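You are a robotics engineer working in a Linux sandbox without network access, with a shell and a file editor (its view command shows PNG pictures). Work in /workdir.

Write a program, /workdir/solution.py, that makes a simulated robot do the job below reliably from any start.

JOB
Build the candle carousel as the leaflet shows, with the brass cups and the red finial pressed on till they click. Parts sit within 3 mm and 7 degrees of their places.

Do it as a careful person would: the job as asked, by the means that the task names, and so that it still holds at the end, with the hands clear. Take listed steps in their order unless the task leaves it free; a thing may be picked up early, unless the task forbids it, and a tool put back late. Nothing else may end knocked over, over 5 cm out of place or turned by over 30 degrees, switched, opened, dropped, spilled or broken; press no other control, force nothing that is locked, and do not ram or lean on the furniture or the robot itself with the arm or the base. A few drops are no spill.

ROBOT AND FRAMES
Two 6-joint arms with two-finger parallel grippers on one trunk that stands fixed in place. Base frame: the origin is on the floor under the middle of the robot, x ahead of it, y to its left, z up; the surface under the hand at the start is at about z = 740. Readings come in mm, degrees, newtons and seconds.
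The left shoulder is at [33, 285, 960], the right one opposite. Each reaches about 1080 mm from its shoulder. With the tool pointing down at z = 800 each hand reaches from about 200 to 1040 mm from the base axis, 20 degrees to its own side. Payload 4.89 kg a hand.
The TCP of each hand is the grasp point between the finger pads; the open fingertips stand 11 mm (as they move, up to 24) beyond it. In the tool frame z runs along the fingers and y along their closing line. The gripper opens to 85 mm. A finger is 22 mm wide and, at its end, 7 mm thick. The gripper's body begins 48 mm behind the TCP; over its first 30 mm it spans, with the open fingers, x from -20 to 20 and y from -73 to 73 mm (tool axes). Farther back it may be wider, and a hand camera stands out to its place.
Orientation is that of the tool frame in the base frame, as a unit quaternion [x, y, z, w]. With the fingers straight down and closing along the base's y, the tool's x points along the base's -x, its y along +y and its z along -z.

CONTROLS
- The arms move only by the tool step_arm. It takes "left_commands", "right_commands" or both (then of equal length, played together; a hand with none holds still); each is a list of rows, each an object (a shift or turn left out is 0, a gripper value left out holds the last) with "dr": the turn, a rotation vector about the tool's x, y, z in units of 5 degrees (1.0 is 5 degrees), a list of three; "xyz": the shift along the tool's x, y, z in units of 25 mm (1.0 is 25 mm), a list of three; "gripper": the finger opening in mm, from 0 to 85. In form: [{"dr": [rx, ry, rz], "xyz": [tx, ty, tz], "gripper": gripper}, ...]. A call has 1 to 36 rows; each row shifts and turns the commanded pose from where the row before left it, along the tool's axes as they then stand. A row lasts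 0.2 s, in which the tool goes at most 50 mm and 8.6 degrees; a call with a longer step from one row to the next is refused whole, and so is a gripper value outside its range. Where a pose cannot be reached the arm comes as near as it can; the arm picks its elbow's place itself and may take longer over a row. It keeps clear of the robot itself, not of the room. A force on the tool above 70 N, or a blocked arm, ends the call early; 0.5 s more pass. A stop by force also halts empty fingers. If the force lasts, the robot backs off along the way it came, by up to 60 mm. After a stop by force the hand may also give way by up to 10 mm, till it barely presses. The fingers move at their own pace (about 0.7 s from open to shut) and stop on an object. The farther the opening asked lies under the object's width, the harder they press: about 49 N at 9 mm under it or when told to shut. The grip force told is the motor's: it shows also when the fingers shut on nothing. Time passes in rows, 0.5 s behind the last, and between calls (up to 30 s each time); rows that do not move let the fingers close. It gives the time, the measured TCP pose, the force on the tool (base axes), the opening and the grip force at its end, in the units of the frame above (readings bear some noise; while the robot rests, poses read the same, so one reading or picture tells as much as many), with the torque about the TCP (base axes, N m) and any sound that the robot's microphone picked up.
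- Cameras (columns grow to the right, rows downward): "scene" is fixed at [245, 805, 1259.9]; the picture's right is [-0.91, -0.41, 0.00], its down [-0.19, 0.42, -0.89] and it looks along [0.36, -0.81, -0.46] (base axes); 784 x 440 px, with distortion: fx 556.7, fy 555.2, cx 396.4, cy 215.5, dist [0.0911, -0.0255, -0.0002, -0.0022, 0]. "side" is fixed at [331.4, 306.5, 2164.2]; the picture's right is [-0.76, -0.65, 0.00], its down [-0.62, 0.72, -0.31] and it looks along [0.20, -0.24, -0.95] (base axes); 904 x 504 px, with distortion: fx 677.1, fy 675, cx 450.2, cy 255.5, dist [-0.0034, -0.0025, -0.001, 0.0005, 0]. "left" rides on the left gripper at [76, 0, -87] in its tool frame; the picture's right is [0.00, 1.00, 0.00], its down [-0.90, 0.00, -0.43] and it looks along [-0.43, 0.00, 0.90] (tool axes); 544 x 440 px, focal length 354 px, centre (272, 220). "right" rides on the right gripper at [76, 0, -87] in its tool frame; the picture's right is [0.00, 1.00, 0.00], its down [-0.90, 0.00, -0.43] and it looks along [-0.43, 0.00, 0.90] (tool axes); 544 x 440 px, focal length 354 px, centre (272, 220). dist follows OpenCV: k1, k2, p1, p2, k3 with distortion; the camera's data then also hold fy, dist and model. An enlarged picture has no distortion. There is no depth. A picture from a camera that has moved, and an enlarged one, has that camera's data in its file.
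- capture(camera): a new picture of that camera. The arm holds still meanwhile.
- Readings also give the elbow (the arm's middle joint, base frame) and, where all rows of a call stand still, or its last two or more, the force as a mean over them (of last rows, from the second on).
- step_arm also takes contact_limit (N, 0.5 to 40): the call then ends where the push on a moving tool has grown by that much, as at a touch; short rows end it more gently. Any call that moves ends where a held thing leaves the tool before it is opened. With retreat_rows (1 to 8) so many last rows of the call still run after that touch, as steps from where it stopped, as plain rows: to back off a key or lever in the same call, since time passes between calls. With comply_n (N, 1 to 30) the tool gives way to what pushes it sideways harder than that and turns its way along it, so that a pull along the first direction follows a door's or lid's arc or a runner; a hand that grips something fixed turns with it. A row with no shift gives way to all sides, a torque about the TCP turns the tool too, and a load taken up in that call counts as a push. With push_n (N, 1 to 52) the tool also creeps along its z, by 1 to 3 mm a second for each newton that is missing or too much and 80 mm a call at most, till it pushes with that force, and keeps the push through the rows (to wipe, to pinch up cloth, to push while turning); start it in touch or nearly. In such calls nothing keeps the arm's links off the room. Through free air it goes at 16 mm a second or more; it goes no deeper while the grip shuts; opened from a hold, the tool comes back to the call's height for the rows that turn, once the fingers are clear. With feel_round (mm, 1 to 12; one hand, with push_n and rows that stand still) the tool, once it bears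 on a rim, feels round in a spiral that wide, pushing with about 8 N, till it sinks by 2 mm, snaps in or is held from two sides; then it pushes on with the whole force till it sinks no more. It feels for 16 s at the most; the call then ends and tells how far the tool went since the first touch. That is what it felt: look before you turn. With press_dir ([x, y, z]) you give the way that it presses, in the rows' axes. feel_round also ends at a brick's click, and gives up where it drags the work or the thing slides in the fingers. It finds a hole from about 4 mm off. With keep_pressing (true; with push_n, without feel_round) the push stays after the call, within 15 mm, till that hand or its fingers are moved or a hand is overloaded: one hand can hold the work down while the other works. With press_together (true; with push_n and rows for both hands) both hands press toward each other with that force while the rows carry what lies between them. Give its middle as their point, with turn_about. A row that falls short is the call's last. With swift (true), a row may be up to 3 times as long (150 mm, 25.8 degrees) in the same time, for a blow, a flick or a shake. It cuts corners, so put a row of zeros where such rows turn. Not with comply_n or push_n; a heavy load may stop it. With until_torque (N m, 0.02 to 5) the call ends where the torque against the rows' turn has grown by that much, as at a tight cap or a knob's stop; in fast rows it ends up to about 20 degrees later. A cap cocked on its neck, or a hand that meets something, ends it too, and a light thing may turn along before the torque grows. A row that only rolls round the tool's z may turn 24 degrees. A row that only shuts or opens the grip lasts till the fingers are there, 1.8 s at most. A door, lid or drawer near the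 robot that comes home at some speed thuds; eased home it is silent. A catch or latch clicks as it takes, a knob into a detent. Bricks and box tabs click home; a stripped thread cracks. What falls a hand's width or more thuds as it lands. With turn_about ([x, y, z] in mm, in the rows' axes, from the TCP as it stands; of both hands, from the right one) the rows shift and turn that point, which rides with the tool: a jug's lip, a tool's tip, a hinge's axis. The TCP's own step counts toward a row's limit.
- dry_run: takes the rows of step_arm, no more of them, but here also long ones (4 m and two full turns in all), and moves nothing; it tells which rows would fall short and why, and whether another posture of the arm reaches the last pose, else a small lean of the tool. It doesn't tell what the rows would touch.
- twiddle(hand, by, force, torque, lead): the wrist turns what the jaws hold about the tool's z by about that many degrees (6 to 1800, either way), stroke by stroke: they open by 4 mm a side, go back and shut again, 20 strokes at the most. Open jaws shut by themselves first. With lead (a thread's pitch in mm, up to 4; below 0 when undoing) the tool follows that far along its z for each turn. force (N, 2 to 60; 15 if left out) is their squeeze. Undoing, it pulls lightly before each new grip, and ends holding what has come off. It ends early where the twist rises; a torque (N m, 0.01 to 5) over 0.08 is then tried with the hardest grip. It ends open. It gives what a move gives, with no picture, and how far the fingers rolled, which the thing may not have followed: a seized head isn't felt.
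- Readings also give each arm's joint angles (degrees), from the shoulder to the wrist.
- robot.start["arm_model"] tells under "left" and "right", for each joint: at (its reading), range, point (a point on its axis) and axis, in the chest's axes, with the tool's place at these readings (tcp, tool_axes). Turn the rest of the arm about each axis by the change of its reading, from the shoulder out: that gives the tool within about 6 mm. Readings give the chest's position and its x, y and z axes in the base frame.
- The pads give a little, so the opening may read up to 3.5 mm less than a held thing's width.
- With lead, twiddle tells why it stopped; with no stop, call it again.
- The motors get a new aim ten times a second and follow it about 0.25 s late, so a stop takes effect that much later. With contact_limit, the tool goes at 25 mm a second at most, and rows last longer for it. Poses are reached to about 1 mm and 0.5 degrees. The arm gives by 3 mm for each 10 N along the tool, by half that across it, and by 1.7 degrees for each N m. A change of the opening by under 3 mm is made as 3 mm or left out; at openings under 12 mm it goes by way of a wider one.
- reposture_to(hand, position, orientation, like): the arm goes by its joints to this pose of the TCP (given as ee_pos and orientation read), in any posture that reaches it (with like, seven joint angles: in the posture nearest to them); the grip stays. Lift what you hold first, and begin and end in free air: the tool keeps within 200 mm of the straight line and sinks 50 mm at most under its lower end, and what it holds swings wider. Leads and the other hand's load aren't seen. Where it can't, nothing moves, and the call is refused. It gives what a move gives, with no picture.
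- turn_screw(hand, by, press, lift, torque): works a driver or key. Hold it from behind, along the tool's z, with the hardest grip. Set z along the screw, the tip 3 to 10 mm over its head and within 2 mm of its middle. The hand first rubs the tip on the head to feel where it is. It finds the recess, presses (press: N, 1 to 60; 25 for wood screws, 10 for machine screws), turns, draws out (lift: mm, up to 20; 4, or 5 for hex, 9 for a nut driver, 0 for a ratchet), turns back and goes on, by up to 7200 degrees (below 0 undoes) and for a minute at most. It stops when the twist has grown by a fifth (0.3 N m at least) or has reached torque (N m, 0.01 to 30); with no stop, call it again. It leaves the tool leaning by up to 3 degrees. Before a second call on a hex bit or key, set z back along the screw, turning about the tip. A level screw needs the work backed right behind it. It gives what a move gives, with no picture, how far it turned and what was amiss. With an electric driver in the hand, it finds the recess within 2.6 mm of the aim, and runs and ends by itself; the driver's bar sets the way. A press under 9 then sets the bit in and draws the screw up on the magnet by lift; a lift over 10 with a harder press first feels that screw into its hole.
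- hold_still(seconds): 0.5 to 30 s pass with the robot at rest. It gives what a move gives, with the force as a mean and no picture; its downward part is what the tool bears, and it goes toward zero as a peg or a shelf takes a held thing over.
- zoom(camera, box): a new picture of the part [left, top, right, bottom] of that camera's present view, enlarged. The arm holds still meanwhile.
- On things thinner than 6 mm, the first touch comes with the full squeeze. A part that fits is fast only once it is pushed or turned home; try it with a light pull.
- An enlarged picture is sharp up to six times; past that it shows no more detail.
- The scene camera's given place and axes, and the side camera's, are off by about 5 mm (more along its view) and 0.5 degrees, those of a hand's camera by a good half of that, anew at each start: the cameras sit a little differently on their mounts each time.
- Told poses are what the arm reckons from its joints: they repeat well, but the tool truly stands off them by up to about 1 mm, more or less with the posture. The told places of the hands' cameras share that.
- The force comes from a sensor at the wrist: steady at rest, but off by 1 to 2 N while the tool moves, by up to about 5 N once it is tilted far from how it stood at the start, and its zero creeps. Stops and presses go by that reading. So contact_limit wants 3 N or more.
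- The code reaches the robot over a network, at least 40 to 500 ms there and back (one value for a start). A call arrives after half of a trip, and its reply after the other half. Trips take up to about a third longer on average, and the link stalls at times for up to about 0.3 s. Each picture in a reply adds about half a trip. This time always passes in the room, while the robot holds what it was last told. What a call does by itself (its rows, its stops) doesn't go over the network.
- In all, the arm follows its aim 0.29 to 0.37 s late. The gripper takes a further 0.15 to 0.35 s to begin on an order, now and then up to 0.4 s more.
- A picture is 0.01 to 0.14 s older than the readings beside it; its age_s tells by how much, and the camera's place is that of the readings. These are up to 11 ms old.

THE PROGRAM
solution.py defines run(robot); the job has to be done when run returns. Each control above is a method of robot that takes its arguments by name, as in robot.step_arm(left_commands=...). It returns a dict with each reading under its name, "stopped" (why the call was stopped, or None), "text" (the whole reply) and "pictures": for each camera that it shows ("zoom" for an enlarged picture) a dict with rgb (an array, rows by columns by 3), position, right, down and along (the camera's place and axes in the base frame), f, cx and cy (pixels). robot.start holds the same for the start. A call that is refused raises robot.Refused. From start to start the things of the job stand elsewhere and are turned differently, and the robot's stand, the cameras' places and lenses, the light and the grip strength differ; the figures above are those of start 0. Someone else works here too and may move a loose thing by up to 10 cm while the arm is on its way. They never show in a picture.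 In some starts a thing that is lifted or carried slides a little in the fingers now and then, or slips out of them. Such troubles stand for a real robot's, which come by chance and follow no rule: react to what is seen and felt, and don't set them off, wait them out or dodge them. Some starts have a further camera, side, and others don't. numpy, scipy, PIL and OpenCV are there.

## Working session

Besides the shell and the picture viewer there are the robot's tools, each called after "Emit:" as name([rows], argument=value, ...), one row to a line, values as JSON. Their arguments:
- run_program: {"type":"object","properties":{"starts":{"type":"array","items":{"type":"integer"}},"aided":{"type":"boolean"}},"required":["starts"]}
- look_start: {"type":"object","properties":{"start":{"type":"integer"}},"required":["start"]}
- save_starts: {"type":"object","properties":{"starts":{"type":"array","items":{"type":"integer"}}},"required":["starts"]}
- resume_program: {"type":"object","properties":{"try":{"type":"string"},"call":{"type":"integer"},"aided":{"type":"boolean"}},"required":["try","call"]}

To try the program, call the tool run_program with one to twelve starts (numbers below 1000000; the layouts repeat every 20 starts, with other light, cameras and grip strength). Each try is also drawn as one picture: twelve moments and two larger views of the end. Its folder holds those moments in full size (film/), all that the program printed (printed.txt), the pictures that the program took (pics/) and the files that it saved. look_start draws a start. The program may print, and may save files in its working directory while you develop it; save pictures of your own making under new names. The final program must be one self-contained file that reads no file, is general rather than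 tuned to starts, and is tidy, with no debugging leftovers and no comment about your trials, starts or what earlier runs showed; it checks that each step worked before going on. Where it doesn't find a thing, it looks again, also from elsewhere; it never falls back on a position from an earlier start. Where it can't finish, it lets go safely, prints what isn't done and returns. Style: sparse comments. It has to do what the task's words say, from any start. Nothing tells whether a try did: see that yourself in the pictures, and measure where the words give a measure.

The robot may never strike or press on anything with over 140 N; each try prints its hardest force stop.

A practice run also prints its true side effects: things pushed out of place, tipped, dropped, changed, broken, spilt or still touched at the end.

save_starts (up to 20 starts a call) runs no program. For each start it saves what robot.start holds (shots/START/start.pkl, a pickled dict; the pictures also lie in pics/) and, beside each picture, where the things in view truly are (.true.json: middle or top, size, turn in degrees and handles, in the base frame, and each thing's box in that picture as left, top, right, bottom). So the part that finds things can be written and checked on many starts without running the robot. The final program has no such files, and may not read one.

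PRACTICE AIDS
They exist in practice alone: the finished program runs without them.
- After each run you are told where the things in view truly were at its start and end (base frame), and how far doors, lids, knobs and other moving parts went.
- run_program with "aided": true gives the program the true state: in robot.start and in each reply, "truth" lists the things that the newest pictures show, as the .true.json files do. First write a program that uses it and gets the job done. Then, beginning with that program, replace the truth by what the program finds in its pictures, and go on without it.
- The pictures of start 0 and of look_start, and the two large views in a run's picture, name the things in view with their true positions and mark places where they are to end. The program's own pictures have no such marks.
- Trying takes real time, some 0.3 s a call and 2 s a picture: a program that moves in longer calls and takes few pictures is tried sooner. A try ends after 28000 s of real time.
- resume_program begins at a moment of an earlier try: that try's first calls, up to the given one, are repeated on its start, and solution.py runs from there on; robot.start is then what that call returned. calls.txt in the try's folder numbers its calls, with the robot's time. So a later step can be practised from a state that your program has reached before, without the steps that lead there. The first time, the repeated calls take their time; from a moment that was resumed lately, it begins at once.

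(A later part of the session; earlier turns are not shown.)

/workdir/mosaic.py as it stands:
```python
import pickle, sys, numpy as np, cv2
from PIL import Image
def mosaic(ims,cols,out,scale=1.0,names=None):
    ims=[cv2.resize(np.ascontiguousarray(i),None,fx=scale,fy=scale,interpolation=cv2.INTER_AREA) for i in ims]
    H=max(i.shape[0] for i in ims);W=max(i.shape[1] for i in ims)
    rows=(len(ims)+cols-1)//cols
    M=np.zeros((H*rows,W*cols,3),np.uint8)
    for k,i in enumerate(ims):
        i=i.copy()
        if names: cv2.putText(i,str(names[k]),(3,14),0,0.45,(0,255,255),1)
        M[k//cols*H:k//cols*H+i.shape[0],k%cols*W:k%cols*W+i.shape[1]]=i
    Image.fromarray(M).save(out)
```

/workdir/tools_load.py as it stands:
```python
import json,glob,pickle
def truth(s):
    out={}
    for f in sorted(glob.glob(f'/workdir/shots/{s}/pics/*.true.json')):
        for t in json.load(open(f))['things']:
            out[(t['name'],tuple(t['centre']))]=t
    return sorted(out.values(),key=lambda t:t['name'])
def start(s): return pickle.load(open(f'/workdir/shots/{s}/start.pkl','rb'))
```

View /workdir/v/a.png

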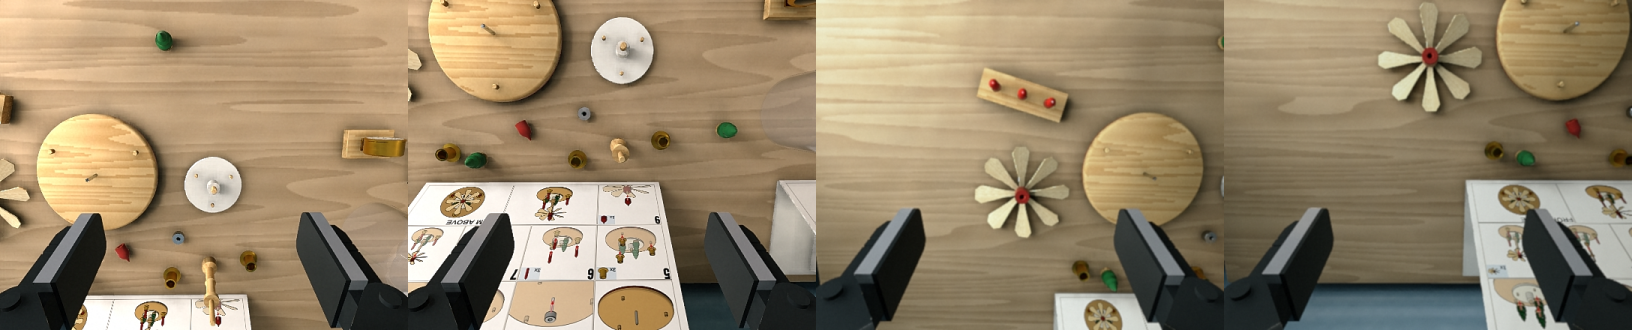

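```bash
cd /workdir; ls; wc -l src/*; cat src/a_head.py src/b_shapes.py src/c_parts.py
```

```text
dev
explib.py
mosaic.py
pics
runs
shots
solution.py
src
start0
tools_load.py
v
   69 src/a_head.py
  134 src/b_shapes.py
  118 src/c_parts.py
  165 src/d_vision.py
   53 src/e_measure.py
  190 src/f_arm.py
  729 total
"""Builds the candle carousel in the leaflet's order.

Parts are found by fitting the outlines of their shapes to the hand cameras'
pictures. Units are mm, N and degrees; poses are 4 x 4 matrices.
"""
from dataclasses import dataclass, field
from functools import cached_property, lru_cache

import cv2
import numpy as np
from scipy.optimize import least_squares
from scipy.spatial import ConvexHull, KDTree
from scipy.spatial.transform import Rotation

UP = np.array([0.0, 0.0, 1.0])


def unit(v):
    return v / np.maximum(np.linalg.norm(v, axis=-1, keepdims=True), 1e-12)


def frame(rotation=np.eye(3), origin=(0, 0, 0)):
    pose = np.eye(4)
    pose[:3, :3], pose[:3, 3] = rotation, origin
    return pose


def shift(x=0.0, y=0.0, z=0.0):
    return frame(origin=(x, y, z))


def turn(x=0.0, y=0.0, z=0.0):
    return frame(Rotation.from_rotvec([x, y, z], degrees=True).as_matrix())


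def inverse(pose):
    return frame(pose[:3, :3].T, -pose[:3, :3].T @ pose[:3, 3])


def carry(pose, points):
    return np.asarray(points, float) @ pose[:3, :3].T + pose[:3, 3]


def moved(pose, by):
    return shift(*by) @ pose


def spun(pose, x=0.0, y=0.0, z=0.0):
    """The pose turned about its own origin, by a rotation vector in base axes."""
    return frame(turn(x, y, z)[:3, :3] @ pose[:3, :3], pose[:3, 3])


def heading(v):
    return float(np.degrees(np.arctan2(v[1], v[0])))


def wrap(angle, period=360.0):
    return (angle + period / 2) % period - period / 2


def angle_between(a, b):
    return float(np.degrees(np.arccos(np.clip(unit(a) @ unit(b), -1, 1))))


def apart(a, b):
    """Level distance between two poses."""
    return float(np.linalg.norm(a[:2, 3] - b[:2, 3]))


# ---------------------------------------------------------------- shapes

class Lathe:
    """A turned solid. Its (r, z) profile runs from the foot outward, up and back in."""

    def __init__(self, colour, profile, at=(0, 0, 0)):
        self.colour, self.at = colour, np.array(at, float)
        self.profile = np.array(profile, float)
        self.run = np.diff(self.profile, axis=0)
        self.normals = unit(self.run[:, ::-1] * [1, -1])
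        r, z = self.profile.T
        self.centre = self.at + UP * (z.min() + z.max()) / 2
        self.radius = np.hypot(r.max(), np.ptp(z) / 2)

    @staticmethod
    def sweep(rz, phi):
        rz = np.broadcast_to(rz, (len(phi), 2))
        return np.stack([rz[:, 0] * np.cos(phi), rz[:, 0] * np.sin(phi), rz[:, 1]], 1)

    def outline(self, eye, step):
        """Rows of point, tangent, outward normal and 1 on a silhouette or 0 on a crease."""
        eye = eye - self.at
        rows = [np.zeros((0, 10))]
        for corner, before, after in zip(self.profile[1:], self.normals, self.normals[1:]):
            if corner[0] < 0.5:
                continue
            count = max(8, int(2 * np.pi * corner[0] / step))
            phi = (np.arange(count) + 0.5) * 2 * np.pi / count
            points = self.sweep(corner, phi)
            faces = [np.sum(self.sweep(n, phi) * (eye - points), 1) > 0 for n in (before, after)]
            rim = faces[0] != faces[1]
            keep = rim | (faces[0] & (before @ after < 0.87))
            rows.append(np.c_[points, self.sweep([1, 0], phi + np.pi / 2),
                              self.sweep(unit(before + after), phi), rim][keep])
        reach, bearing = np.hypot(eye[0], eye[1]), np.arctan2(eye[1], eye[0])
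        for start, run, (nr, nz) in zip(self.profile, self.run, self.normals):
            lean = nr * start[0] - nz * (eye[2] - start[1])
            if nr <= 0 or abs(lean) >= nr * reach:
                continue
            count = max(1, round(np.linalg.norm(run) / step))
            rz = start + run * (np.arange(count)[:, None] + 0.5) / count
            for side in (-1, 1):
                phi = np.full(count, bearing + side * np.arccos(lean / (nr * reach)))
                rows.append(np.c_[self.sweep(rz, phi), self.sweep(unit(run), phi),
                                  self.sweep([nr, nz], phi), np.ones(count)])
        rows = np.concatenate(rows)
        rows[:, :3] += self.at
        return rows

    def surface(self, step):
        """Rows of point and outward normal."""
        rows = []
        for start, run, normal in zip(self.profile, self.run, self.normals):
            count = max(1, round(np.linalg.norm(run) / step))
            for rz in start + run * (np.arange(count)[:, None] + 0.5) / count:
                phi = np.linspace(0, 2 * np.pi, max(4, int(2 * np.pi * rz[0] / step)), False)
                rows.append(np.c_[self.sweep(rz, phi) + self.at, self.sweep(normal, phi)])
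        return np.concatenate(rows)

    def hides(self, points, eye):
        p, d = (points - self.at)[:, None], (eye - points)[:, None]
        (r0, z0), (dr, dz) = self.profile[:-1].T, self.run.T
        dz = np.where(dz == 0, 1e-3, dz)
        k, m = r0 * dz + dr * (p[..., 2] - z0), dr * d[..., 2]
        a = dz ** 2 * np.sum(d[..., :2] ** 2, -1) - m ** 2
        b = dz ** 2 * np.sum((p * d)[..., :2], -1) - k * m
        c = dz ** 2 * np.sum(p[..., :2] ** 2, -1) - k ** 2
        hit = np.zeros(a.shape, bool)
        with np.errstate(invalid="ignore", divide="ignore"):
            root = np.sqrt(b * b - a * c)
            for t in ((-b - root) / a, (-b + root) / a):
                along = (p[..., 2] + t * d[..., 2] - z0) / dz
                hit |= (t > 0) & (t < 1) & (along >= 0) & (along <= 1)
        return hit.any(1)


class Hull:
    """A convex solid given by its corners."""

    def __init__(self, colour, corners):
        self.colour, self.corners = colour, np.array(corners, float)
        hull = ConvexHull(self.corners)
        self.planes, self.triangles = hull.equations, self.corners[hull.simplices]
        self.centre = self.corners.mean(0)
        self.radius = np.linalg.norm(self.corners - self.centre, axis=1).max()
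        self.edges = [(*np.delete(self.triangles[i], k, 0), self.planes[i, :3], self.planes[j, :3])
                      for i in range(len(self.planes)) for k, j in enumerate(hull.neighbors[i])
                      if i < j and self.planes[i, :3] @ self.planes[j, :3] < 0.999]

    def outline(self, eye, step):
        rows = [np.zeros((0, 10))]
        for a, b, before, after in self.edges:
            count = round(np.linalg.norm(b - a) / step)
            faces = before @ (eye - a) > 0, after @ (eye - a) > 0
            if count and any(faces):
                points = a + (b - a) * (np.arange(count)[:, None] + 0.5) / count
                rest = np.r_[unit(b - a), unit(before + after), faces[0] != faces[1]]
                rows.append(np.c_[points, np.tile(rest, (count, 1))])
        return np.concatenate(rows)

    def surface(self, step):
        rows = [np.zeros((0, 6))]
        for (a, b, c), plane in zip(self.triangles, self.planes):
            index = np.arange(round(np.linalg.norm(np.cross(b - a, c - a)) / 2 / step ** 2)) + 1
            u, v = np.sqrt(index * 0.7549 % 1)[:, None], (index * 0.5698 % 1)[:, None]
            rows.append(np.c_[a + u * (b - a + v * (c - b)), np.tile(plane[:3], (len(index), 1))])
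        return np.concatenate(rows)

    def hides(self, points, eye):
        height = points @ self.planes[:, :3].T + self.planes[:, 3]
        rate = (eye - points) @ self.planes[:, :3].T
        t = -height / np.where(rate == 0, 1e-12, rate)
        return np.where(rate < 0, t, 0).max(1) < np.where(rate < 0, 1, t).min(1)


def box(colour, xs, ys, zs):
    return Hull(colour, [(x, y, z) for x in xs for y in ys for z in zs])


def hidden(points, eye, bodies):
    """Which points the eye can't see for the bodies, each a (solids, pose)."""
    covered = np.zeros(len(points), bool)
    for solids, pose in bodies:
        back = inverse(pose)
        local, source = carry(back, points), carry(back, eye)
        rays = unit(local - source)
        for solid in solids:
            near = np.linalg.norm(np.cross(rays, solid.centre - source), axis=1) < solid.radius
            near &= ~covered
            if near.any():
                covered[near] = solid.hides(local[near], source)
    return covered


# ---------------------------------------------------------------- the kit and the hand

def peg(radius, height, at):
    return Lathe("pine", [(0, 0), (radius, 0), (radius, height - 1), (radius - 1, height), (0, height)], at)


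def thirds(radius, z):
    return [turn(z=120 * k) @ shift(radius, 0, z) for k in range(3)]


def blade(angle):
    corners = [(x, side * y, z) for x, y in ((14, 3), (74, 16.2), (85, 9))
               for side in (-1, 1) for z in (-1, 1)]
    return Hull("pine", carry(turn(z=angle) @ shift(z=9) @ turn(x=24), corners))


@dataclass(eq=False)
class Kind:
    """width, tips: the width to grip and the fingertips' height over the foot.
    period: the turn after which it looks the same, 0 if it is round.
    host, seats, lead: what takes it, where, and how far it slides on.
    """
    name: str
    solids: list
    period: float = 0
    width: float = 0
    tips: float = 0
    host: "Kind" = None
    seats: list = ()
    lead: float = 0
    clicks: bool = False

    @cached_property
    def cloud(self):
        return np.concatenate([solid.surface(3.0)[:, :3] for solid in self.solids])

    @cached_property
    def height(self):
        return self.cloud[:, 2].max()

    @cached_property
    def radius(self):
        return np.hypot(*self.cloud[:, :2].T).max()


BASE = Kind("base", [
    Lathe("pine", [(0, 0), (103.5, 0), (103.5, 5), (105, 7.5), (105, 15), (104, 17.5), (102, 19.3),
                   (99, 20), (0, 20)]),
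    Lathe("steel", [(0, 20), (3, 20), (3, 57.5), (1.5, 59), (0, 59)]),
    *(peg(4, 11, seat[:3, 3]) for seat in thirds(82, 20))], period=120)
BEARING = Kind("bearing", [
    Lathe("steel", [(3.3, 1.1), (4.35, 0), (10.4, 0), (11, 0.6), (11, 11.4), (10.4, 12), (4.35, 12),
                    (3.3, 10.9), (3.3, 1.1)])],
    width=22, tips=3, host=BASE, seats=[shift(z=20)], lead=39)
TURNTABLE = Kind("turntable", [
    Lathe("white", [(0, 0), (51, 0), (52, 1), (52, 7), (51, 8), (11, 8), (11, 30), (0, 30)]),
    peg(5, 14, (0, 0, 30)), *(peg(3, 8, seat[:3, 3]) for seat in thirds(36, 8))],
    period=120, width=22, tips=13, host=BASE, seats=[shift(z=32) @ turn(z=60)], lead=27)
TREE = Kind("tree", [
    Lathe("green", [(0, 11), (13.4, 11), (13.4, 21), (9.3, 25), (10.75, 26), (10.75, 34), (7.4, 38),
                    (7.2, 43.5), (1, 55), (0, 55)]),
    Lathe("pine", [(0, 0), (11.3, 0), (12, 0.7), (12, 4), (7, 6.5), (7, 11), (0, 11)])],
    width=27, tips=9, host=TURNTABLE, seats=thirds(36, 8), lead=8)
CUP = Kind("brass cup", [
    Lathe("brass", [(0, 0), (16, 0), (17, 1), (17, 3), (10.5, 5), (10.5, 30), (8.35, 30), (7.3, 28.9),
                    (7.3, 15), (0, 15)])],
    width=21, tips=8, host=BASE, seats=thirds(82, 20), lead=11, clicks=True)
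CANDLE = Kind("candle", [
    Lathe("red", [(0, 0), (6, 0), (7, 1), (7, 64), (2.5, 70), (0, 70)]),
    Lathe("white", [(0, 70), (0.6, 70), (0.6, 75), (0, 75)])],
    width=14, tips=32, host=CUP, seats=[shift(z=15)], lead=15)
COLUMN = Kind("column", [
    Lathe("pine", [(0, 0), (13.2, 0), (14, 0.8), (14, 20), (7.5, 26), (7.5, 59.3), (9.5, 64), (7.5, 68.5),
                   (7.5, 98), (12, 103), (12, 110), (4, 110), (4, 154), (3, 155), (0, 155)])],
    width=8, tips=116, host=TURNTABLE, seats=[shift(z=30)], lead=14)
FAN = Kind("fan wheel", [
    Lathe("red", [(4.25, 1), (5.3, 0), (12, 0), (13, 1), (13, 33), (12, 34), (5.3, 34), (4.25, 33), (4.25, 1)]),
    *(blade(45 * k) for k in range(8))],
    period=45, width=26, tips=18, host=COLUMN, seats=[shift(z=110)], lead=45)
FINIAL = Kind("finial", [
    Lathe("red", [(0, 12), (4, 12), (4, 1), (5, 0), (10, 0), (10, 12), (10.5, 16), (8.5, 22), (3.2, 27.7),
                  (0.8, 35), (0, 35)])],
    width=21, tips=3, host=COLUMN, seats=[shift(z=144)], lead=11, clicks=True)

STEPS = [(BEARING, 1), (TURNTABLE, 1), (TREE, 3), (CUP, 3), (CANDLE, 3), (COLUMN, 1), (FAN, 1), (FINIAL, 1)]

CAMERA_ON_TOOL = frame(np.array([[0, 1, 0], [-0.90298, 0, -0.42969], [-0.42969, 0, 0.90298]]).T,
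                       (76.3, 0, -87.5))
WRIST = [Lathe("black", [(0, -295), (44, -295), (44, -90), (30, -70), (0, -70)]),
         box("black", (-60, -40), (-25, 25), (-150, -90)),
         Hull("black", np.r_[carry(CAMERA_ON_TOOL, [(x, y, z) for x in (-23, 23) for y in (-17, 17)
                                                    for z in (-30, 1)]), [(40, -12, -135), (40, 12, -135)]])]


def finger_reach(gap):
    """How far the fingertips stand beyond the TCP."""
    return 23.5 - 12.8 * (gap / 85) ** 2.5


@lru_cache
def finger_solids(gap):
    tip, half = finger_reach(gap), gap / 2
    solids = []
    for side in (-1, 1):
        pad = [(x, half + y, tip + z) for x in (-11, 11) for y, z in ((0, 0), (8, 0), (21, -38), (0, -38))]
        links = [(x, half + y, tip - 38) for x in (-14, 14) for y in (0, 26)]
        links += [(x, y, z) for x in (-20, 20) for y, z in ((half, -48), (60 + gap / 6, -48),
                                                            (60 + gap / 6, -95), (min(half, 10), -95))]
        solids += [Hull("black", np.multiply(corners, [1, side, 1])) for corners in (pad, links)]
    return solids


@lru_cache
def hand_cloud(gap):
    fingers = [solid.surface(5.0) for solid in finger_solids(gap)]
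    return np.concatenate(fingers + [solid.surface(12.0) for solid in WRIST])[:, :3]
```

```bash
cd /workdir; cat src/d_vision.py src/e_measure.py
```

```text
# ---------------------------------------------------------------- vision

FOCAL, WIDTH, HEIGHT = 354.0, 544, 440
EDGE_CONTRAST = 0.03


def camera_pose(picture):
    u, _, vt = np.linalg.svd(np.stack([picture[k] for k in ("right", "down", "along")], 1))
    return frame(u @ vt, picture["position"])


class View:
    """One picture of a hand's camera, with the table's top at z = 0."""

    def __init__(self, picture, arm, gap):
        self.picture, self.arm, self.gap, self.rgb = picture, arm, gap, picture["rgb"]
        self.f, self.middle = picture["f"], np.array([picture["cx"], picture["cy"]]) - 0.5
        self.calibrate(arm.mount, arm.level)

    def calibrate(self, mount, level):
        """mount is the camera's true pose in its told one, level the table's told height."""
        told = shift(z=-level) @ camera_pose(self.picture)
        self.tool, self.pose = told @ inverse(CAMERA_ON_TOOL), told @ mount
        self.gripper = (finger_solids(round(self.gap)), self.tool)
        return self

    @property
    def eye(self):
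        return self.pose[:3, 3]

    def pixels(self, points):
        q = carry(inverse(self.pose), points)
        return self.f * q[..., :2] / np.maximum(q[..., 2:], 1.0) + self.middle

    def inside(self, uv, margin=3):
        return np.all((uv > margin) & (uv < np.array(self.rgb.shape[1::-1]) - 1 - margin), -1)

    def scale(self, point):
        """Pixels to the millimetre at that point."""
        return self.f / max(carry(inverse(self.pose), point)[2], 1.0)

    def sample(self, image, uv):
        uv = np.asarray(uv, np.float32)
        return cv2.remap(image, uv[..., 0], uv[..., 1], cv2.INTER_LINEAR,
                         borderMode=cv2.BORDER_REPLICATE)

    @cached_property
    def opponent(self):
        """Brightness and two stressed colour differences."""
        mix = np.array([[1 / 3, 1 / 3, 1 / 3], [1.3, -1.3, 0], [0.6, 0.6, -1.2]], np.float32)
        return cv2.GaussianBlur(self.rgb.astype(np.float32) @ mix.T, (0, 0), 0.9)

    def edge_maps(self, shrink):
        """Edge strength, 0 to 1, for eight directions of the normal."""
        image = cv2.resize(self.opponent, None, fx=1 / shrink, fy=1 / shrink,
                           interpolation=cv2.INTER_AREA)
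        level = cv2.GaussianBlur(image[..., 0], (0, 0), 2)[..., None] + 25
        gx, gy = (cv2.Scharr(image, -1, *order) / (32 * level) for order in ((1, 0), (0, 1)))
        across = [np.linalg.norm(gx * np.cos(a) + gy * np.sin(a), axis=2).astype(np.float32)
                  for a in np.arange(8) * np.pi / 8]
        maps = [np.maximum(across[k] - across[k - 4], 0) ** 2 for k in range(8)]
        return [cv2.GaussianBlur(m / (m + (1.3 * EDGE_CONTRAST) ** 2), (0, 0), 0.7) for m in maps]

    def trace(self, solids, pose, others=(), spacing=5.0):
        """The visible edges of a body: their rows, pixels, normals and rim flags."""
        eye = carry(inverse(pose), self.eye)
        step = spacing / self.scale(carry(pose, solids[0].centre))
        rows = np.concatenate([solid.outline(eye, step) for solid in solids])
        rows = rows[self.inside(self.pixels(carry(pose, rows[:, :3])))]
        lifted = carry(pose, rows[:, :3] + 0.1 * rows[:, 6:9])
        rows = rows[~hidden(lifted, self.eye, [(solids, pose), self.gripper, *others])]
        uv = self.pixels(carry(pose, rows[:, :3]))
        along = unit(self.pixels(carry(pose, rows[:, :3] + 0.01 * rows[:, 3:6])) - uv)
        return rows, uv, along[:, ::-1] * [1, -1], rows[:, 9] > 0

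    def nearest_edges(self, uv, normals, reach):
        """For each pixel, the offset along its normal of the best edge, and its strength."""
        steps = np.arange(-int(2 * reach) - 3, int(2 * reach) + 4) / 2
        line = uv[:, None] + normals[:, None] * steps[:, None]
        side = (normals[:, ::-1] * [1.5, -1.5])[:, None]
        colours = sum(self.sample(self.opponent, line + k * side) for k in (-1, 0, 1)) / 3
        slope = np.linalg.norm(colours[:, 2:] - colours[:, :-2], axis=2)
        slope /= colours[..., 0].mean(1, keepdims=True) + 25
        before, here, after, steps = slope[:, :-2], slope[:, 1:-1], slope[:, 2:], steps[2:-2]
        strength = here ** 2 / (here ** 2 + EDGE_CONTRAST ** 2) * ((here >= before) & (here > after))
        best = np.arange(len(uv)), np.argmax(strength * np.exp(-(steps / reach) ** 2), 1)
        bend = np.minimum(before - 2 * here + after, -1e-9)[best]
        return steps[best[1]] + np.clip((before - after)[best] / bend, -1, 1) / 4, strength[best]

    def best_shift(self, uv, normals, rim, reach):
        """The shift in pixels that lays an outline best on the picture's edges."""
        shrink = 2 if reach > 12 else 1
        scores = shift_scores(self.edge_maps(shrink), (uv + 0.5) / shrink - 0.5, normals, rim,
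                              int(np.ceil(reach / shrink)))
        peak = np.unravel_index(scores.argmax(), scores.shape)
        return (np.array(peak[::-1]) - len(scores) // 2) * shrink


def shift_scores(maps, uv, normals, rim, reach):
    scores = np.zeros((2 * reach + 1, 2 * reach + 1), np.float32)
    bins = np.round(np.arctan2(normals[:, 1], normals[:, 0]) * 8 / np.pi).astype(int) % 8
    weights = np.where(rim, 1.0, 0.6)
    height, width = maps[0].shape
    for (u, v), k, weight in zip(np.round(uv).astype(int) - reach, bins, weights):
        left, top = max(u, 0), max(v, 0)
        right, bottom = min(u + 2 * reach + 1, width), min(v + 2 * reach + 1, height)
        if left < right and top < bottom:
            scores[top - v:bottom - v, left - u:right - u] += weight * maps[k][top:bottom, left:right]
    return scores / max(weights.sum(), 1)


@dataclass
class Fit:
    x: np.ndarray
    spread: np.ndarray
    support: float
    count: int


def fit_edges(scene, x, prior, reaches=(6, 4, 2.5, 2)):
    """Refines parameters x; scene(x) lists (view, solids, pose, other bodies).

    Outlines may swell a little all round, so that blur isn't taken for nearness.
    """
    x, weight = np.array(x, float), 1 / np.r_[prior, 0.08] ** 2
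    for reach in reaches:
        items = scene(x)
        rows, uv, normals, rim = zip(*(view.trace(*body) for view, *body in items))
        if sum(map(len, rows)) < 12:
            return Fit(x, np.array(prior, float), 0.0, 0)
        found = [item[0].nearest_edges(a, b, reach) for item, a, b in zip(items, uv, normals) if len(a)]
        offsets, strength = (np.concatenate(column) for column in zip(*found))
        uv, normals, rim = (np.concatenate(column) for column in (uv, normals, rim))
        slopes = []
        for *nudge, swell in np.eye(len(x) + 1) * 0.02:
            nudged = [view.pixels(carry(pose, r[:, :3] + swell * r[:, 9:] * r[:, 6:9]))
                      for (view, _, pose, _), r in zip(scene(x + nudge), rows)]
            slopes.append(np.sum((np.concatenate(nudged) - uv) * normals, 1) / 0.02)
        slopes, change = np.array(slopes), np.zeros(len(x) + 1)
        kind = np.where(rim, 1.0, 0.6)
        for _ in range(8):
            miss = offsets - change @ slopes
            trust = 0.25 * kind * strength / (1 + (miss / (0.35 * reach)) ** 2) ** 2
            normal = (slopes * trust) @ slopes.T + np.diag(weight)
            change = np.linalg.solve(normal, (slopes * trust) @ offsets - weight * np.r_[x, 0])
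        x = x + change[:-1]
    support = np.sum(kind * strength * (np.abs(miss) < 1.5)) / kind.sum()
    return Fit(x, np.sqrt(np.diag(np.linalg.inv(normal)))[:-1], float(support), len(miss))


def fit_body(views, solids, posed, prior, search, others=()):
    """Fits posed(x) to the views, first trying shifts of up to search mm in the first."""
    x, view = np.zeros(len(prior)), views[0]
    rows, uv, normals, rim = view.trace(solids, posed(x), others)
    if search and len(rows) >= 12:
        points = rows[:, :3]
        reach = min(search * view.scale(carry(posed(x), points.mean(0))), 160)
        wanted = view.best_shift(uv, normals, rim, reach)
        slopes = np.array([(view.pixels(carry(posed(nudge), points)) - uv).ravel() / 0.02
                           for nudge in np.eye(len(x)) * 0.02])
        x = np.linalg.solve(slopes @ slopes.T / len(points) + np.diag(4 / np.square(prior)),
                            slopes @ np.tile(wanted, len(points)) / len(points))
    return fit_edges(lambda x: [(v, solids, posed(x), others) for v in views], x, prior)


# ---------------------------------------------------------------- measuring

def nudged(pose, x):
    """The pose shifted by x[:3] and turned about its origin by x[3:], in base axes."""
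    return spun(moved(pose, x[:3]), *x[3:6])


def outline_score(view, solids, pose, others, maps):
    _, uv, normals, rim = view.trace(solids, pose, others, spacing=3.0)
    return float(shift_scores(maps, uv, normals, rim, 1).max()) if len(uv) else 0.0


def best_turn(view, kind, pose, others=()):
    """The pose turned about its own axis so that pegs or blades match the picture."""
    maps, marks = view.edge_maps(1), kind.solids[-3:] if kind.period == 120 else kind.solids[1:]
    poses = [pose @ turn(z=a) for a in np.linspace(-0.5, 0.5, 80, endpoint=False) * kind.period]
    return max(poses, key=lambda p: outline_score(view, marks, p, others, maps))


def measure(views, kind, pose, others=(), search=0.0, height=0.7, tilt=0.1, spin=None):
    """Refines a part's pose; height, tilt and spin say how unsure these are."""
    if spin is None:
        spin = 3.0 if kind.period else 0.01
    prior = [5, 5, height, tilt, tilt, spin]
    fit = fit_body(views, kind.solids, lambda x: nudged(pose, x), prior, search, others)
    return nudged(pose, fit.x), fit


def calibrate(views, base, others=()):
    """The camera's mount, the table's level and the base's pose, from views of the base."""
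    mount, level = views[0].arm.mount, views[0].arm.level
    marks = np.array([seat[:3, 3] for seat in thirds(82, 20)])
    seen = [view.pixels(carry(measure([view], BASE, base, others, 9, 3)[0], marks)) for view in views]

    def solved(x):
        return mount @ frame(turn(*x[3:6])[:3, :3], x[:3]), level + x[6], nudged(base, [*x[7:9], 0, 0, 0, x[9]])

    def scene(x):
        *camera, pose = solved(x)
        return [(view.calibrate(*camera), BASE.solids, pose, others) for view in views]

    prior = np.array([3, 3, 3, 0.5, 0.5, 0.5, 10, 10, 10, 3])

    def misses(x):
        rows = [(view.pixels(carry(pose, marks)) - uv).ravel() for (view, _, pose, _), uv in zip(scene(x), seen)]
        return np.r_[np.concatenate(rows), x / prior]

    guess = least_squares(misses, np.zeros(10), loss="soft_l1").x
    fit = fit_edges(scene, guess, prior, (3, 2.5, 2))
    scene(fit.x)
    return (*solved(fit.x), fit)
```

```bash
cd /workdir; cat src/f_arm.py dev/lib.py dev/collect.py dev/t_cal2.py
```

```text
# ---------------------------------------------------------------- arms

DOWN = frame(np.diag([-1.0, 1.0, -1.0]))
TABLE = 740.0
STILL = {"xyz": [0, 0, 0]}


class Trouble(Exception):
    """A step went wrong in a way that a fresh look and another try may mend."""


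def pointing(position, yaw):
    return shift(*position) @ turn(z=yaw) @ DOWN


def rotation_vector(matrix):
    return Rotation.from_matrix(matrix[:3, :3]).as_rotvec(degrees=True)


def lean_of(axis):
    """The rotation vector that tips the vertical onto the axis."""
    return unit(np.cross(UP, axis)) * angle_between(UP, axis)


def lean_and_yaw(tool):
    lean = lean_of(-tool[:3, 2])
    return lean, heading(-(turn(*-lean) @ tool)[:3, 0])


class Chain:
    """The arm's kinematics, without its dummy joint."""

    USED = [0, 1, 3, 4, 5, 6]

    def __init__(self, model, chest):
        self.home, self.limits, points, axes = (np.array(model[key], float)[self.USED]
                                                for key in ("at", "range", "point", "axis"))
        self.points, self.axes = carry(chest, points), unit(axes @ chest[:3, :3].T)
        u, _, vt = np.linalg.svd(np.array(model["tool_axes"]).T)
        self.tool = chest @ frame(u @ vt, model["tcp"])

    def forward(self, q):
        turns = Rotation.from_rotvec(self.axes * (q - self.home)[:, None], degrees=True).as_matrix()
        pose, points, axes = np.eye(4), [], []
        for point, axis, rotation in zip(self.points, self.axes, turns):
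            points.append(carry(pose, point))
            axes.append(pose[:3, :3] @ axis)
            pose = pose @ frame(rotation, point - rotation @ point)
        return pose @ self.tool, np.array(points), np.array(axes)

    def solve(self, goal, q):
        """Joint angles near q that reach the goal with room to spare, or None."""
        for _ in range(25):
            pose, points, axes = self.forward(q)
            error = np.r_[(goal - pose)[:3, 3] / 300, np.radians(rotation_vector(goal @ pose.T))]
            if np.abs(error).max() < 2e-3:
                spare = np.minimum(q - self.limits[:, 0], self.limits[:, 1] - q)
                bent = q[2] > 18 and abs(np.sin(np.radians(q[4]))) > 0.3
                return q if spare.min() > 4 and bent else None
            jacobian = np.c_[np.cross(axes, pose[:3, 3] - points) / 300, axes]
            step = jacobian @ np.linalg.solve(jacobian.T @ jacobian + 1e-4 * np.eye(6), error)
            q = q + np.degrees(step * min(1, 0.5 / np.abs(step).max()))
        return None


class Arm:
    """Poses are kept in the frame of the camera's told pose, which the pictures share."""

    def __init__(self, robot, side):
        start = robot.start
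        self.robot, self.side, self.reply = robot, side, start
        chest = frame(np.array(start["chest axes"]).T, start["chest position"])
        self.chain = Chain(start["arm_model"][side], shift(z=-TABLE) @ chest)
        self.mount, self.level, self.bias = np.eye(4), TABLE, -TABLE * UP
        self.aim = self.tool
        self.load, self.held = None, None

    def reading(self, name):
        return self.reply[f"{self.side}_{name}"]

    @property
    def tool(self):
        return frame(Rotation.from_quat(self.reading("orientation")).as_matrix(),
                     self.reading("ee_pos") + self.bias)

    @property
    def gap(self):
        return float(np.clip(self.reading("finger_gap"), 0, 85))

    @property
    def force(self):
        return np.array(self.reply.get(f"{self.side}_mean force", self.reading("force")))

    @property
    def joints(self):
        return np.array(self.reading("joint angles"))[Chain.USED]

    def outward(self, tool):
        """The yaw at which the wrist is in the middle of its turn."""
        offset = tool[:2, 3] - self.chain.points[0, :2]
        aside = np.degrees(np.arcsin(min(1, 135 / np.linalg.norm(offset))))
        return heading(offset) + aside * np.sign(self.chain.points[0, 1])

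    def between(self, start, goal, fractions):
        """Poses on the straight way, turning the way round that the wrist can."""
        ends = []
        for tool in (start, goal):
            lean, yaw = lean_and_yaw(tool)
            ends.append(np.r_[tool[:3, 3], lean, self.outward(tool) + wrap(yaw - self.outward(tool))])
        a, b = ends
        return [spun(pointing(v[:3], v[6]), *v[3:6]) for v in a + np.outer(fractions, b - a)]

    def leg(self, start, goal, pace=40.0, eased=True):
        poses = [start] + self.between(start, goal, np.arange(1, 5) / 4)
        swing = sum(np.linalg.norm(rotation_vector(a.T @ b)) for a, b in zip(poses, poses[1:]))
        length = max(np.linalg.norm((goal - start)[:3, 3]) / pace, swing / 7.5)
        count = max(1, int(np.ceil(length * (1.5 if eased else 1))))
        s = np.arange(1, count + 1) / count
        return self.between(start, goal, s * s * (3 - 2 * s) if eased else s)

    def posture(self, *waypoints):
        """The joint angles after following the waypoints, or None if the arm can't."""
        q = self.joints
        for start, goal in zip((self.aim, *waypoints), waypoints):
            for pose in self.leg(start, goal, 120)[::-3][::-1]:
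                q = self.chain.solve(pose, q)
                if q is None:
                    return None
        return q

    def send(self, rows, **options):
        self.reply = self.robot.step_arm(**{f"{self.side}_commands": rows}, **options)
        return self.reply["stopped"]

    def rows(self, poses):
        steps = [inverse(a) @ b for a, b in zip([self.aim] + poses, poses)]
        return [{"xyz": (step[:3, 3] / 25).tolist(), "dr": (rotation_vector(step) / 5).tolist()}
                for step in steps]

    def follow(self, poses, gap=None, **options):
        """Runs through the poses; gives why it was stopped, or None."""
        for first in range(0, len(poses), 36):
            rows = self.rows(poses[first:first + 36])
            if gap is not None:
                rows[0]["gripper"] = float(gap)
            stopped = self.send(rows, **options)
            self.aim = self.tool if stopped else poses[first:first + 36][-1]
            if stopped:
                return stopped
        return None

    def move(self, *waypoints, gap=None, pace=40.0, rest=2):
        poses = []
        for start, goal in zip((self.aim, *waypoints), waypoints):
            if np.abs(goal - start).max() > 1e-3:
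                poses += self.leg(start, goal, pace) + [goal]
        stopped = self.follow(poses + [waypoints[-1]] * rest, gap)
        miss = np.linalg.norm((self.tool - self.aim)[:3, 3])
        if miss > 1.5 or np.linalg.norm(rotation_vector(self.tool.T @ self.aim)) > 0.7:
            self.aim = self.tool
        if stopped or miss > 6:
            raise Trouble(f"the {self.side} arm did not get there ({stopped or f'{miss:.0f} mm off'})")

    def creep(self, goal, limit, pace):
        """Goes straight to the goal, pace mm a row; tells whether it touched something first."""
        return bool(self.follow(self.leg(self.aim, goal, pace, eased=False), contact_limit=limit))

    def grip(self, gap):
        self.send([{**STILL, "gripper": float(np.clip(gap, 0, 85))}, STILL, STILL])

    def rest(self):
        self.send([STILL] * 3)

    def look(self, centre=None, size=None):
        """A picture; enlarged, if given a point and the size in mm to show round it."""
        if centre is None:
            picture = self.robot.capture(camera=self.side)["pictures"][self.side]
        else:
            x, y, depth = carry(inverse(self.tool @ CAMERA_ON_TOOL @ self.mount), centre)
            full = np.array([WIDTH, HEIGHT])
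            half = full / 2 * np.clip(size * FOCAL / depth / HEIGHT, 1 / 6, 1)
            middle = np.clip(full / 2 + np.array([x, y]) * FOCAL / depth, half, full - half)
            frame_box = np.r_[middle - half, middle + half].tolist()
            picture = self.robot.zoom(camera=self.side, box=frame_box)["pictures"]["zoom"]
        view = View(picture, self, self.gap)
        change = view.tool[:3, 3] - self.tool[:3, 3]
        self.bias, self.aim = self.bias + change, moved(self.aim, change)
        return view


import pickle,sys,glob,types,time
sys.path.insert(0,'/workdir')
from mosaic import mosaic
exec(compile(''.join(open(f).read() for f in sorted(glob.glob('/workdir/src/[a-y]_*.py'))),'/workdir/v/all.py','exec'))
open('/workdir/v/all.py','w').write(''.join(open(f).read() for f in sorted(glob.glob('/workdir/src/[a-y]_*.py'))))
np.set_printoptions(suppress=True,precision=2,linewidth=170)
def fake(side,mount=np.eye(4),level=740.): return types.SimpleNamespace(side=side,mount=mount,level=level)
def draw(v,bodies,others=(),gamma=0.75):
    im=(255*(v.rgb/255.)**gamma).astype(np.uint8)
    for solids,pose in bodies:
        p,uv,n,rim=v.trace(solids,pose,others)
        for a,r in zip(uv,rim): cv2.circle(im,tuple(np.round(a*16).astype(int)),10,(0,255,255) if r else (255,0,255),-1,cv2.LINE_AA,4)
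    return im
from tools_load import truth,start
NAMES={'carousel base':BASE,'steel bearing':BEARING,'white turntable':TURNTABLE,'wooden fir tree':TREE,'brass candle cup':CUP,'small red candle':CANDLE,'turned column':COLUMN,'fan wheel':FAN,'red finial':FINIAL}
def true_pose(t):
    k=NAMES[t['name']]; c=np.array(t['centre'])-[0,0,740]
    if k is FINIAL and t['tilt']>45: return shift(*c)@turn(z=t['yaw']+180)@turn(y=t['tilt'])@shift(z=-17.5)
    return shift(c[0],c[1],t['foot_top_z'][0]-740)@turn(z=t['yaw']+{BASE:90,TURNTABLE:30}.get(k,0))
import pickle
def run(robot):
    out={'views':[]}
    arms=[Arm(robot,s) for s in('left','right')]
    T={}
    def keep(tag,v):
        out['views'].append(dict(tag=tag,side=v.arm.side,gap=v.gap,picture=v.picture))
    def truth(r):
        for t in r.get('truth',[]): T[(t['name'],tuple(t['centre']))]=t
    truth(robot.start)
    B=[t for t in T.values() if t['name']=='carousel base'][0]
    bp=np.array([*B['centre'][:2],20.])
    def eye_at(eye,yaw,tilt):
        R=turn(z=yaw)@turn(y=tilt)@DOWN
        return moved(R,np.array(eye)-carry(R,CAMERA_ON_TOOL[:3,3]))
    def park(a,sg): a.move(frame(a.aim[:3,:3],[*a.aim[:2,3],max(330,a.aim[2,3])]),pointing((430,sg*520,330),sg*15))
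    park(arms[1],-1)
    for a,sg in zip(arms,(1,-1)):
        for eye,tilt in (((470,sg*200+50,480),15),((700,sg*200+50,480),15)):
            a.move(eye_at(eye,0,tilt)); keep('survey',a.look()); truth(a.reply)
        a.move(pointing(bp+[0,0,260],0))
        for yaw,tilt,d in ((0,0,400),(0,0,260),(-115,0,260),(115,0,260),(0,-22,330),(0,22,330)):
            R=turn(z=yaw)@turn(y=tilt)@DOWN
            eye=bp-d*(R@CAMERA_ON_TOOL)[:3,2]
            a.move(eye_at(eye,yaw,tilt)); keep('cal',a.look(bp,235))
        park(a,sg)
    out['truth']=list(T.values())
    pickle.dump(out,open('log.pkl','wb'))
exec(open('lib.py').read())
def grain(view, pose, res=0.5):
    g=np.arange(-100,100,res)+res/2
    P=carry(pose,np.stack([*np.meshgrid(g,g),np.full((len(g),len(g)),20.)],-1))
    im=np.log(view.sample(view.opponent,view.pixels(P))[...,0]+10)
    return cv2.GaussianBlur(im,(0,0),1)-cv2.GaussianBlur(im,(0,0),6),P
def texcal(vs,base):
    x=np.zeros(7)
    def setx(x):
        for v in vs: v.calibrate(frame(turn(*x[3:6])[:3,:3],x[:3]),740+x[6])
    for it,reach in enumerate((24,4)):
        setx(x); G=[grain(v,base) for v in vs]; P=G[0][1]; obs=[]
        for i in range(50,351,25):
          for j in range(50,351,25):
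            if not 30<np.hypot(i-200,j-200)/2<66: continue
            T=G[0][0][i-20:i+21,j-20:j+21]; row=[]
            for v,(im,_) in zip(vs,G):
                S=cv2.matchTemplate(im[i-20-reach:i+21+reach,j-20-reach:j+21+reach],T,cv2.TM_CCOEFF_NORMED)
                a,b=np.unravel_index(S[1:-1,1:-1].argmax(),(2*reach-1,)*2); s=S[a:a+3,b:b+3]
                gr=np.array([s[1,2]-s[1,0],s[2,1]-s[0,1]])/2; c=(s[2,2]+s[0,0]-s[0,2]-s[2,0])/4
                H=-np.array([[s[1,2]+s[1,0]-2*s[1,1],c],[c,s[2,1]+s[0,1]-2*s[1,1]]])
                if s[1,1]<0.7 or np.linalg.eigvalsh(H)[0]<0.001: break
                d=(np.array([b,a])+1-reach+np.linalg.solve(H,gr))*0.5
                row.append(v.pixels(P[i,j]+base[:3,:2]@d))
            else: obs.append(row)
        obs=np.array(obs)
        def f(x):
            setx(x); Q=[]
            for k,v in enumerate(vs):
                d=np.c_[(obs[:,k]-v.middle)/v.f,np.ones(len(obs))]@v.pose[:3,:3].T
                Q.append((v.eye+d*(20-v.eye[2])/d[:,2:])[:,:2])
            Q=np.array(Q); return (Q-Q.mean(0)).ravel()
        x=least_squares(f,x,loss='soft_l1',f_scale=.2).x
    r=f(x).reshape(len(vs),-1,2)
    return x,len(obs),np.median(r,1)
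for run in sys.argv[1:]:
    L=pickle.load(open(run+'/log.pkl','rb'))
    B=[t for t in L['truth'] if t['name']=='carousel base'][0]
    ims=[]
    for side in('left','right'):
        a=fake(side); vs=[View(d['picture'],a,d['gap']) for d in L['views'] if d['tag']=='cal' and d['side']==side]
        P=shift(*B['centre'][:2],0)@turn(z=B['yaw']+90)
        x,n,r=texcal(vs,P); print(side,x,n,r.ravel())
        print('   ',*[measure([v],BASE,P,search=3,height=.01)[1].x[:2] for v in vs])
        print('   ',measure(vs,BASE,P,height=5)[1].x, [ (v.tool[:3,3]).round() for v in vs[:1]])
        if side=='left': ims=[draw(v,[(BASE.solids,measure([v],BASE,P,search=3,height=.01)[0])]) for v in (vs[1],vs[4],vs[5])]
mosaic(ims,3,'../v/a.png')
```

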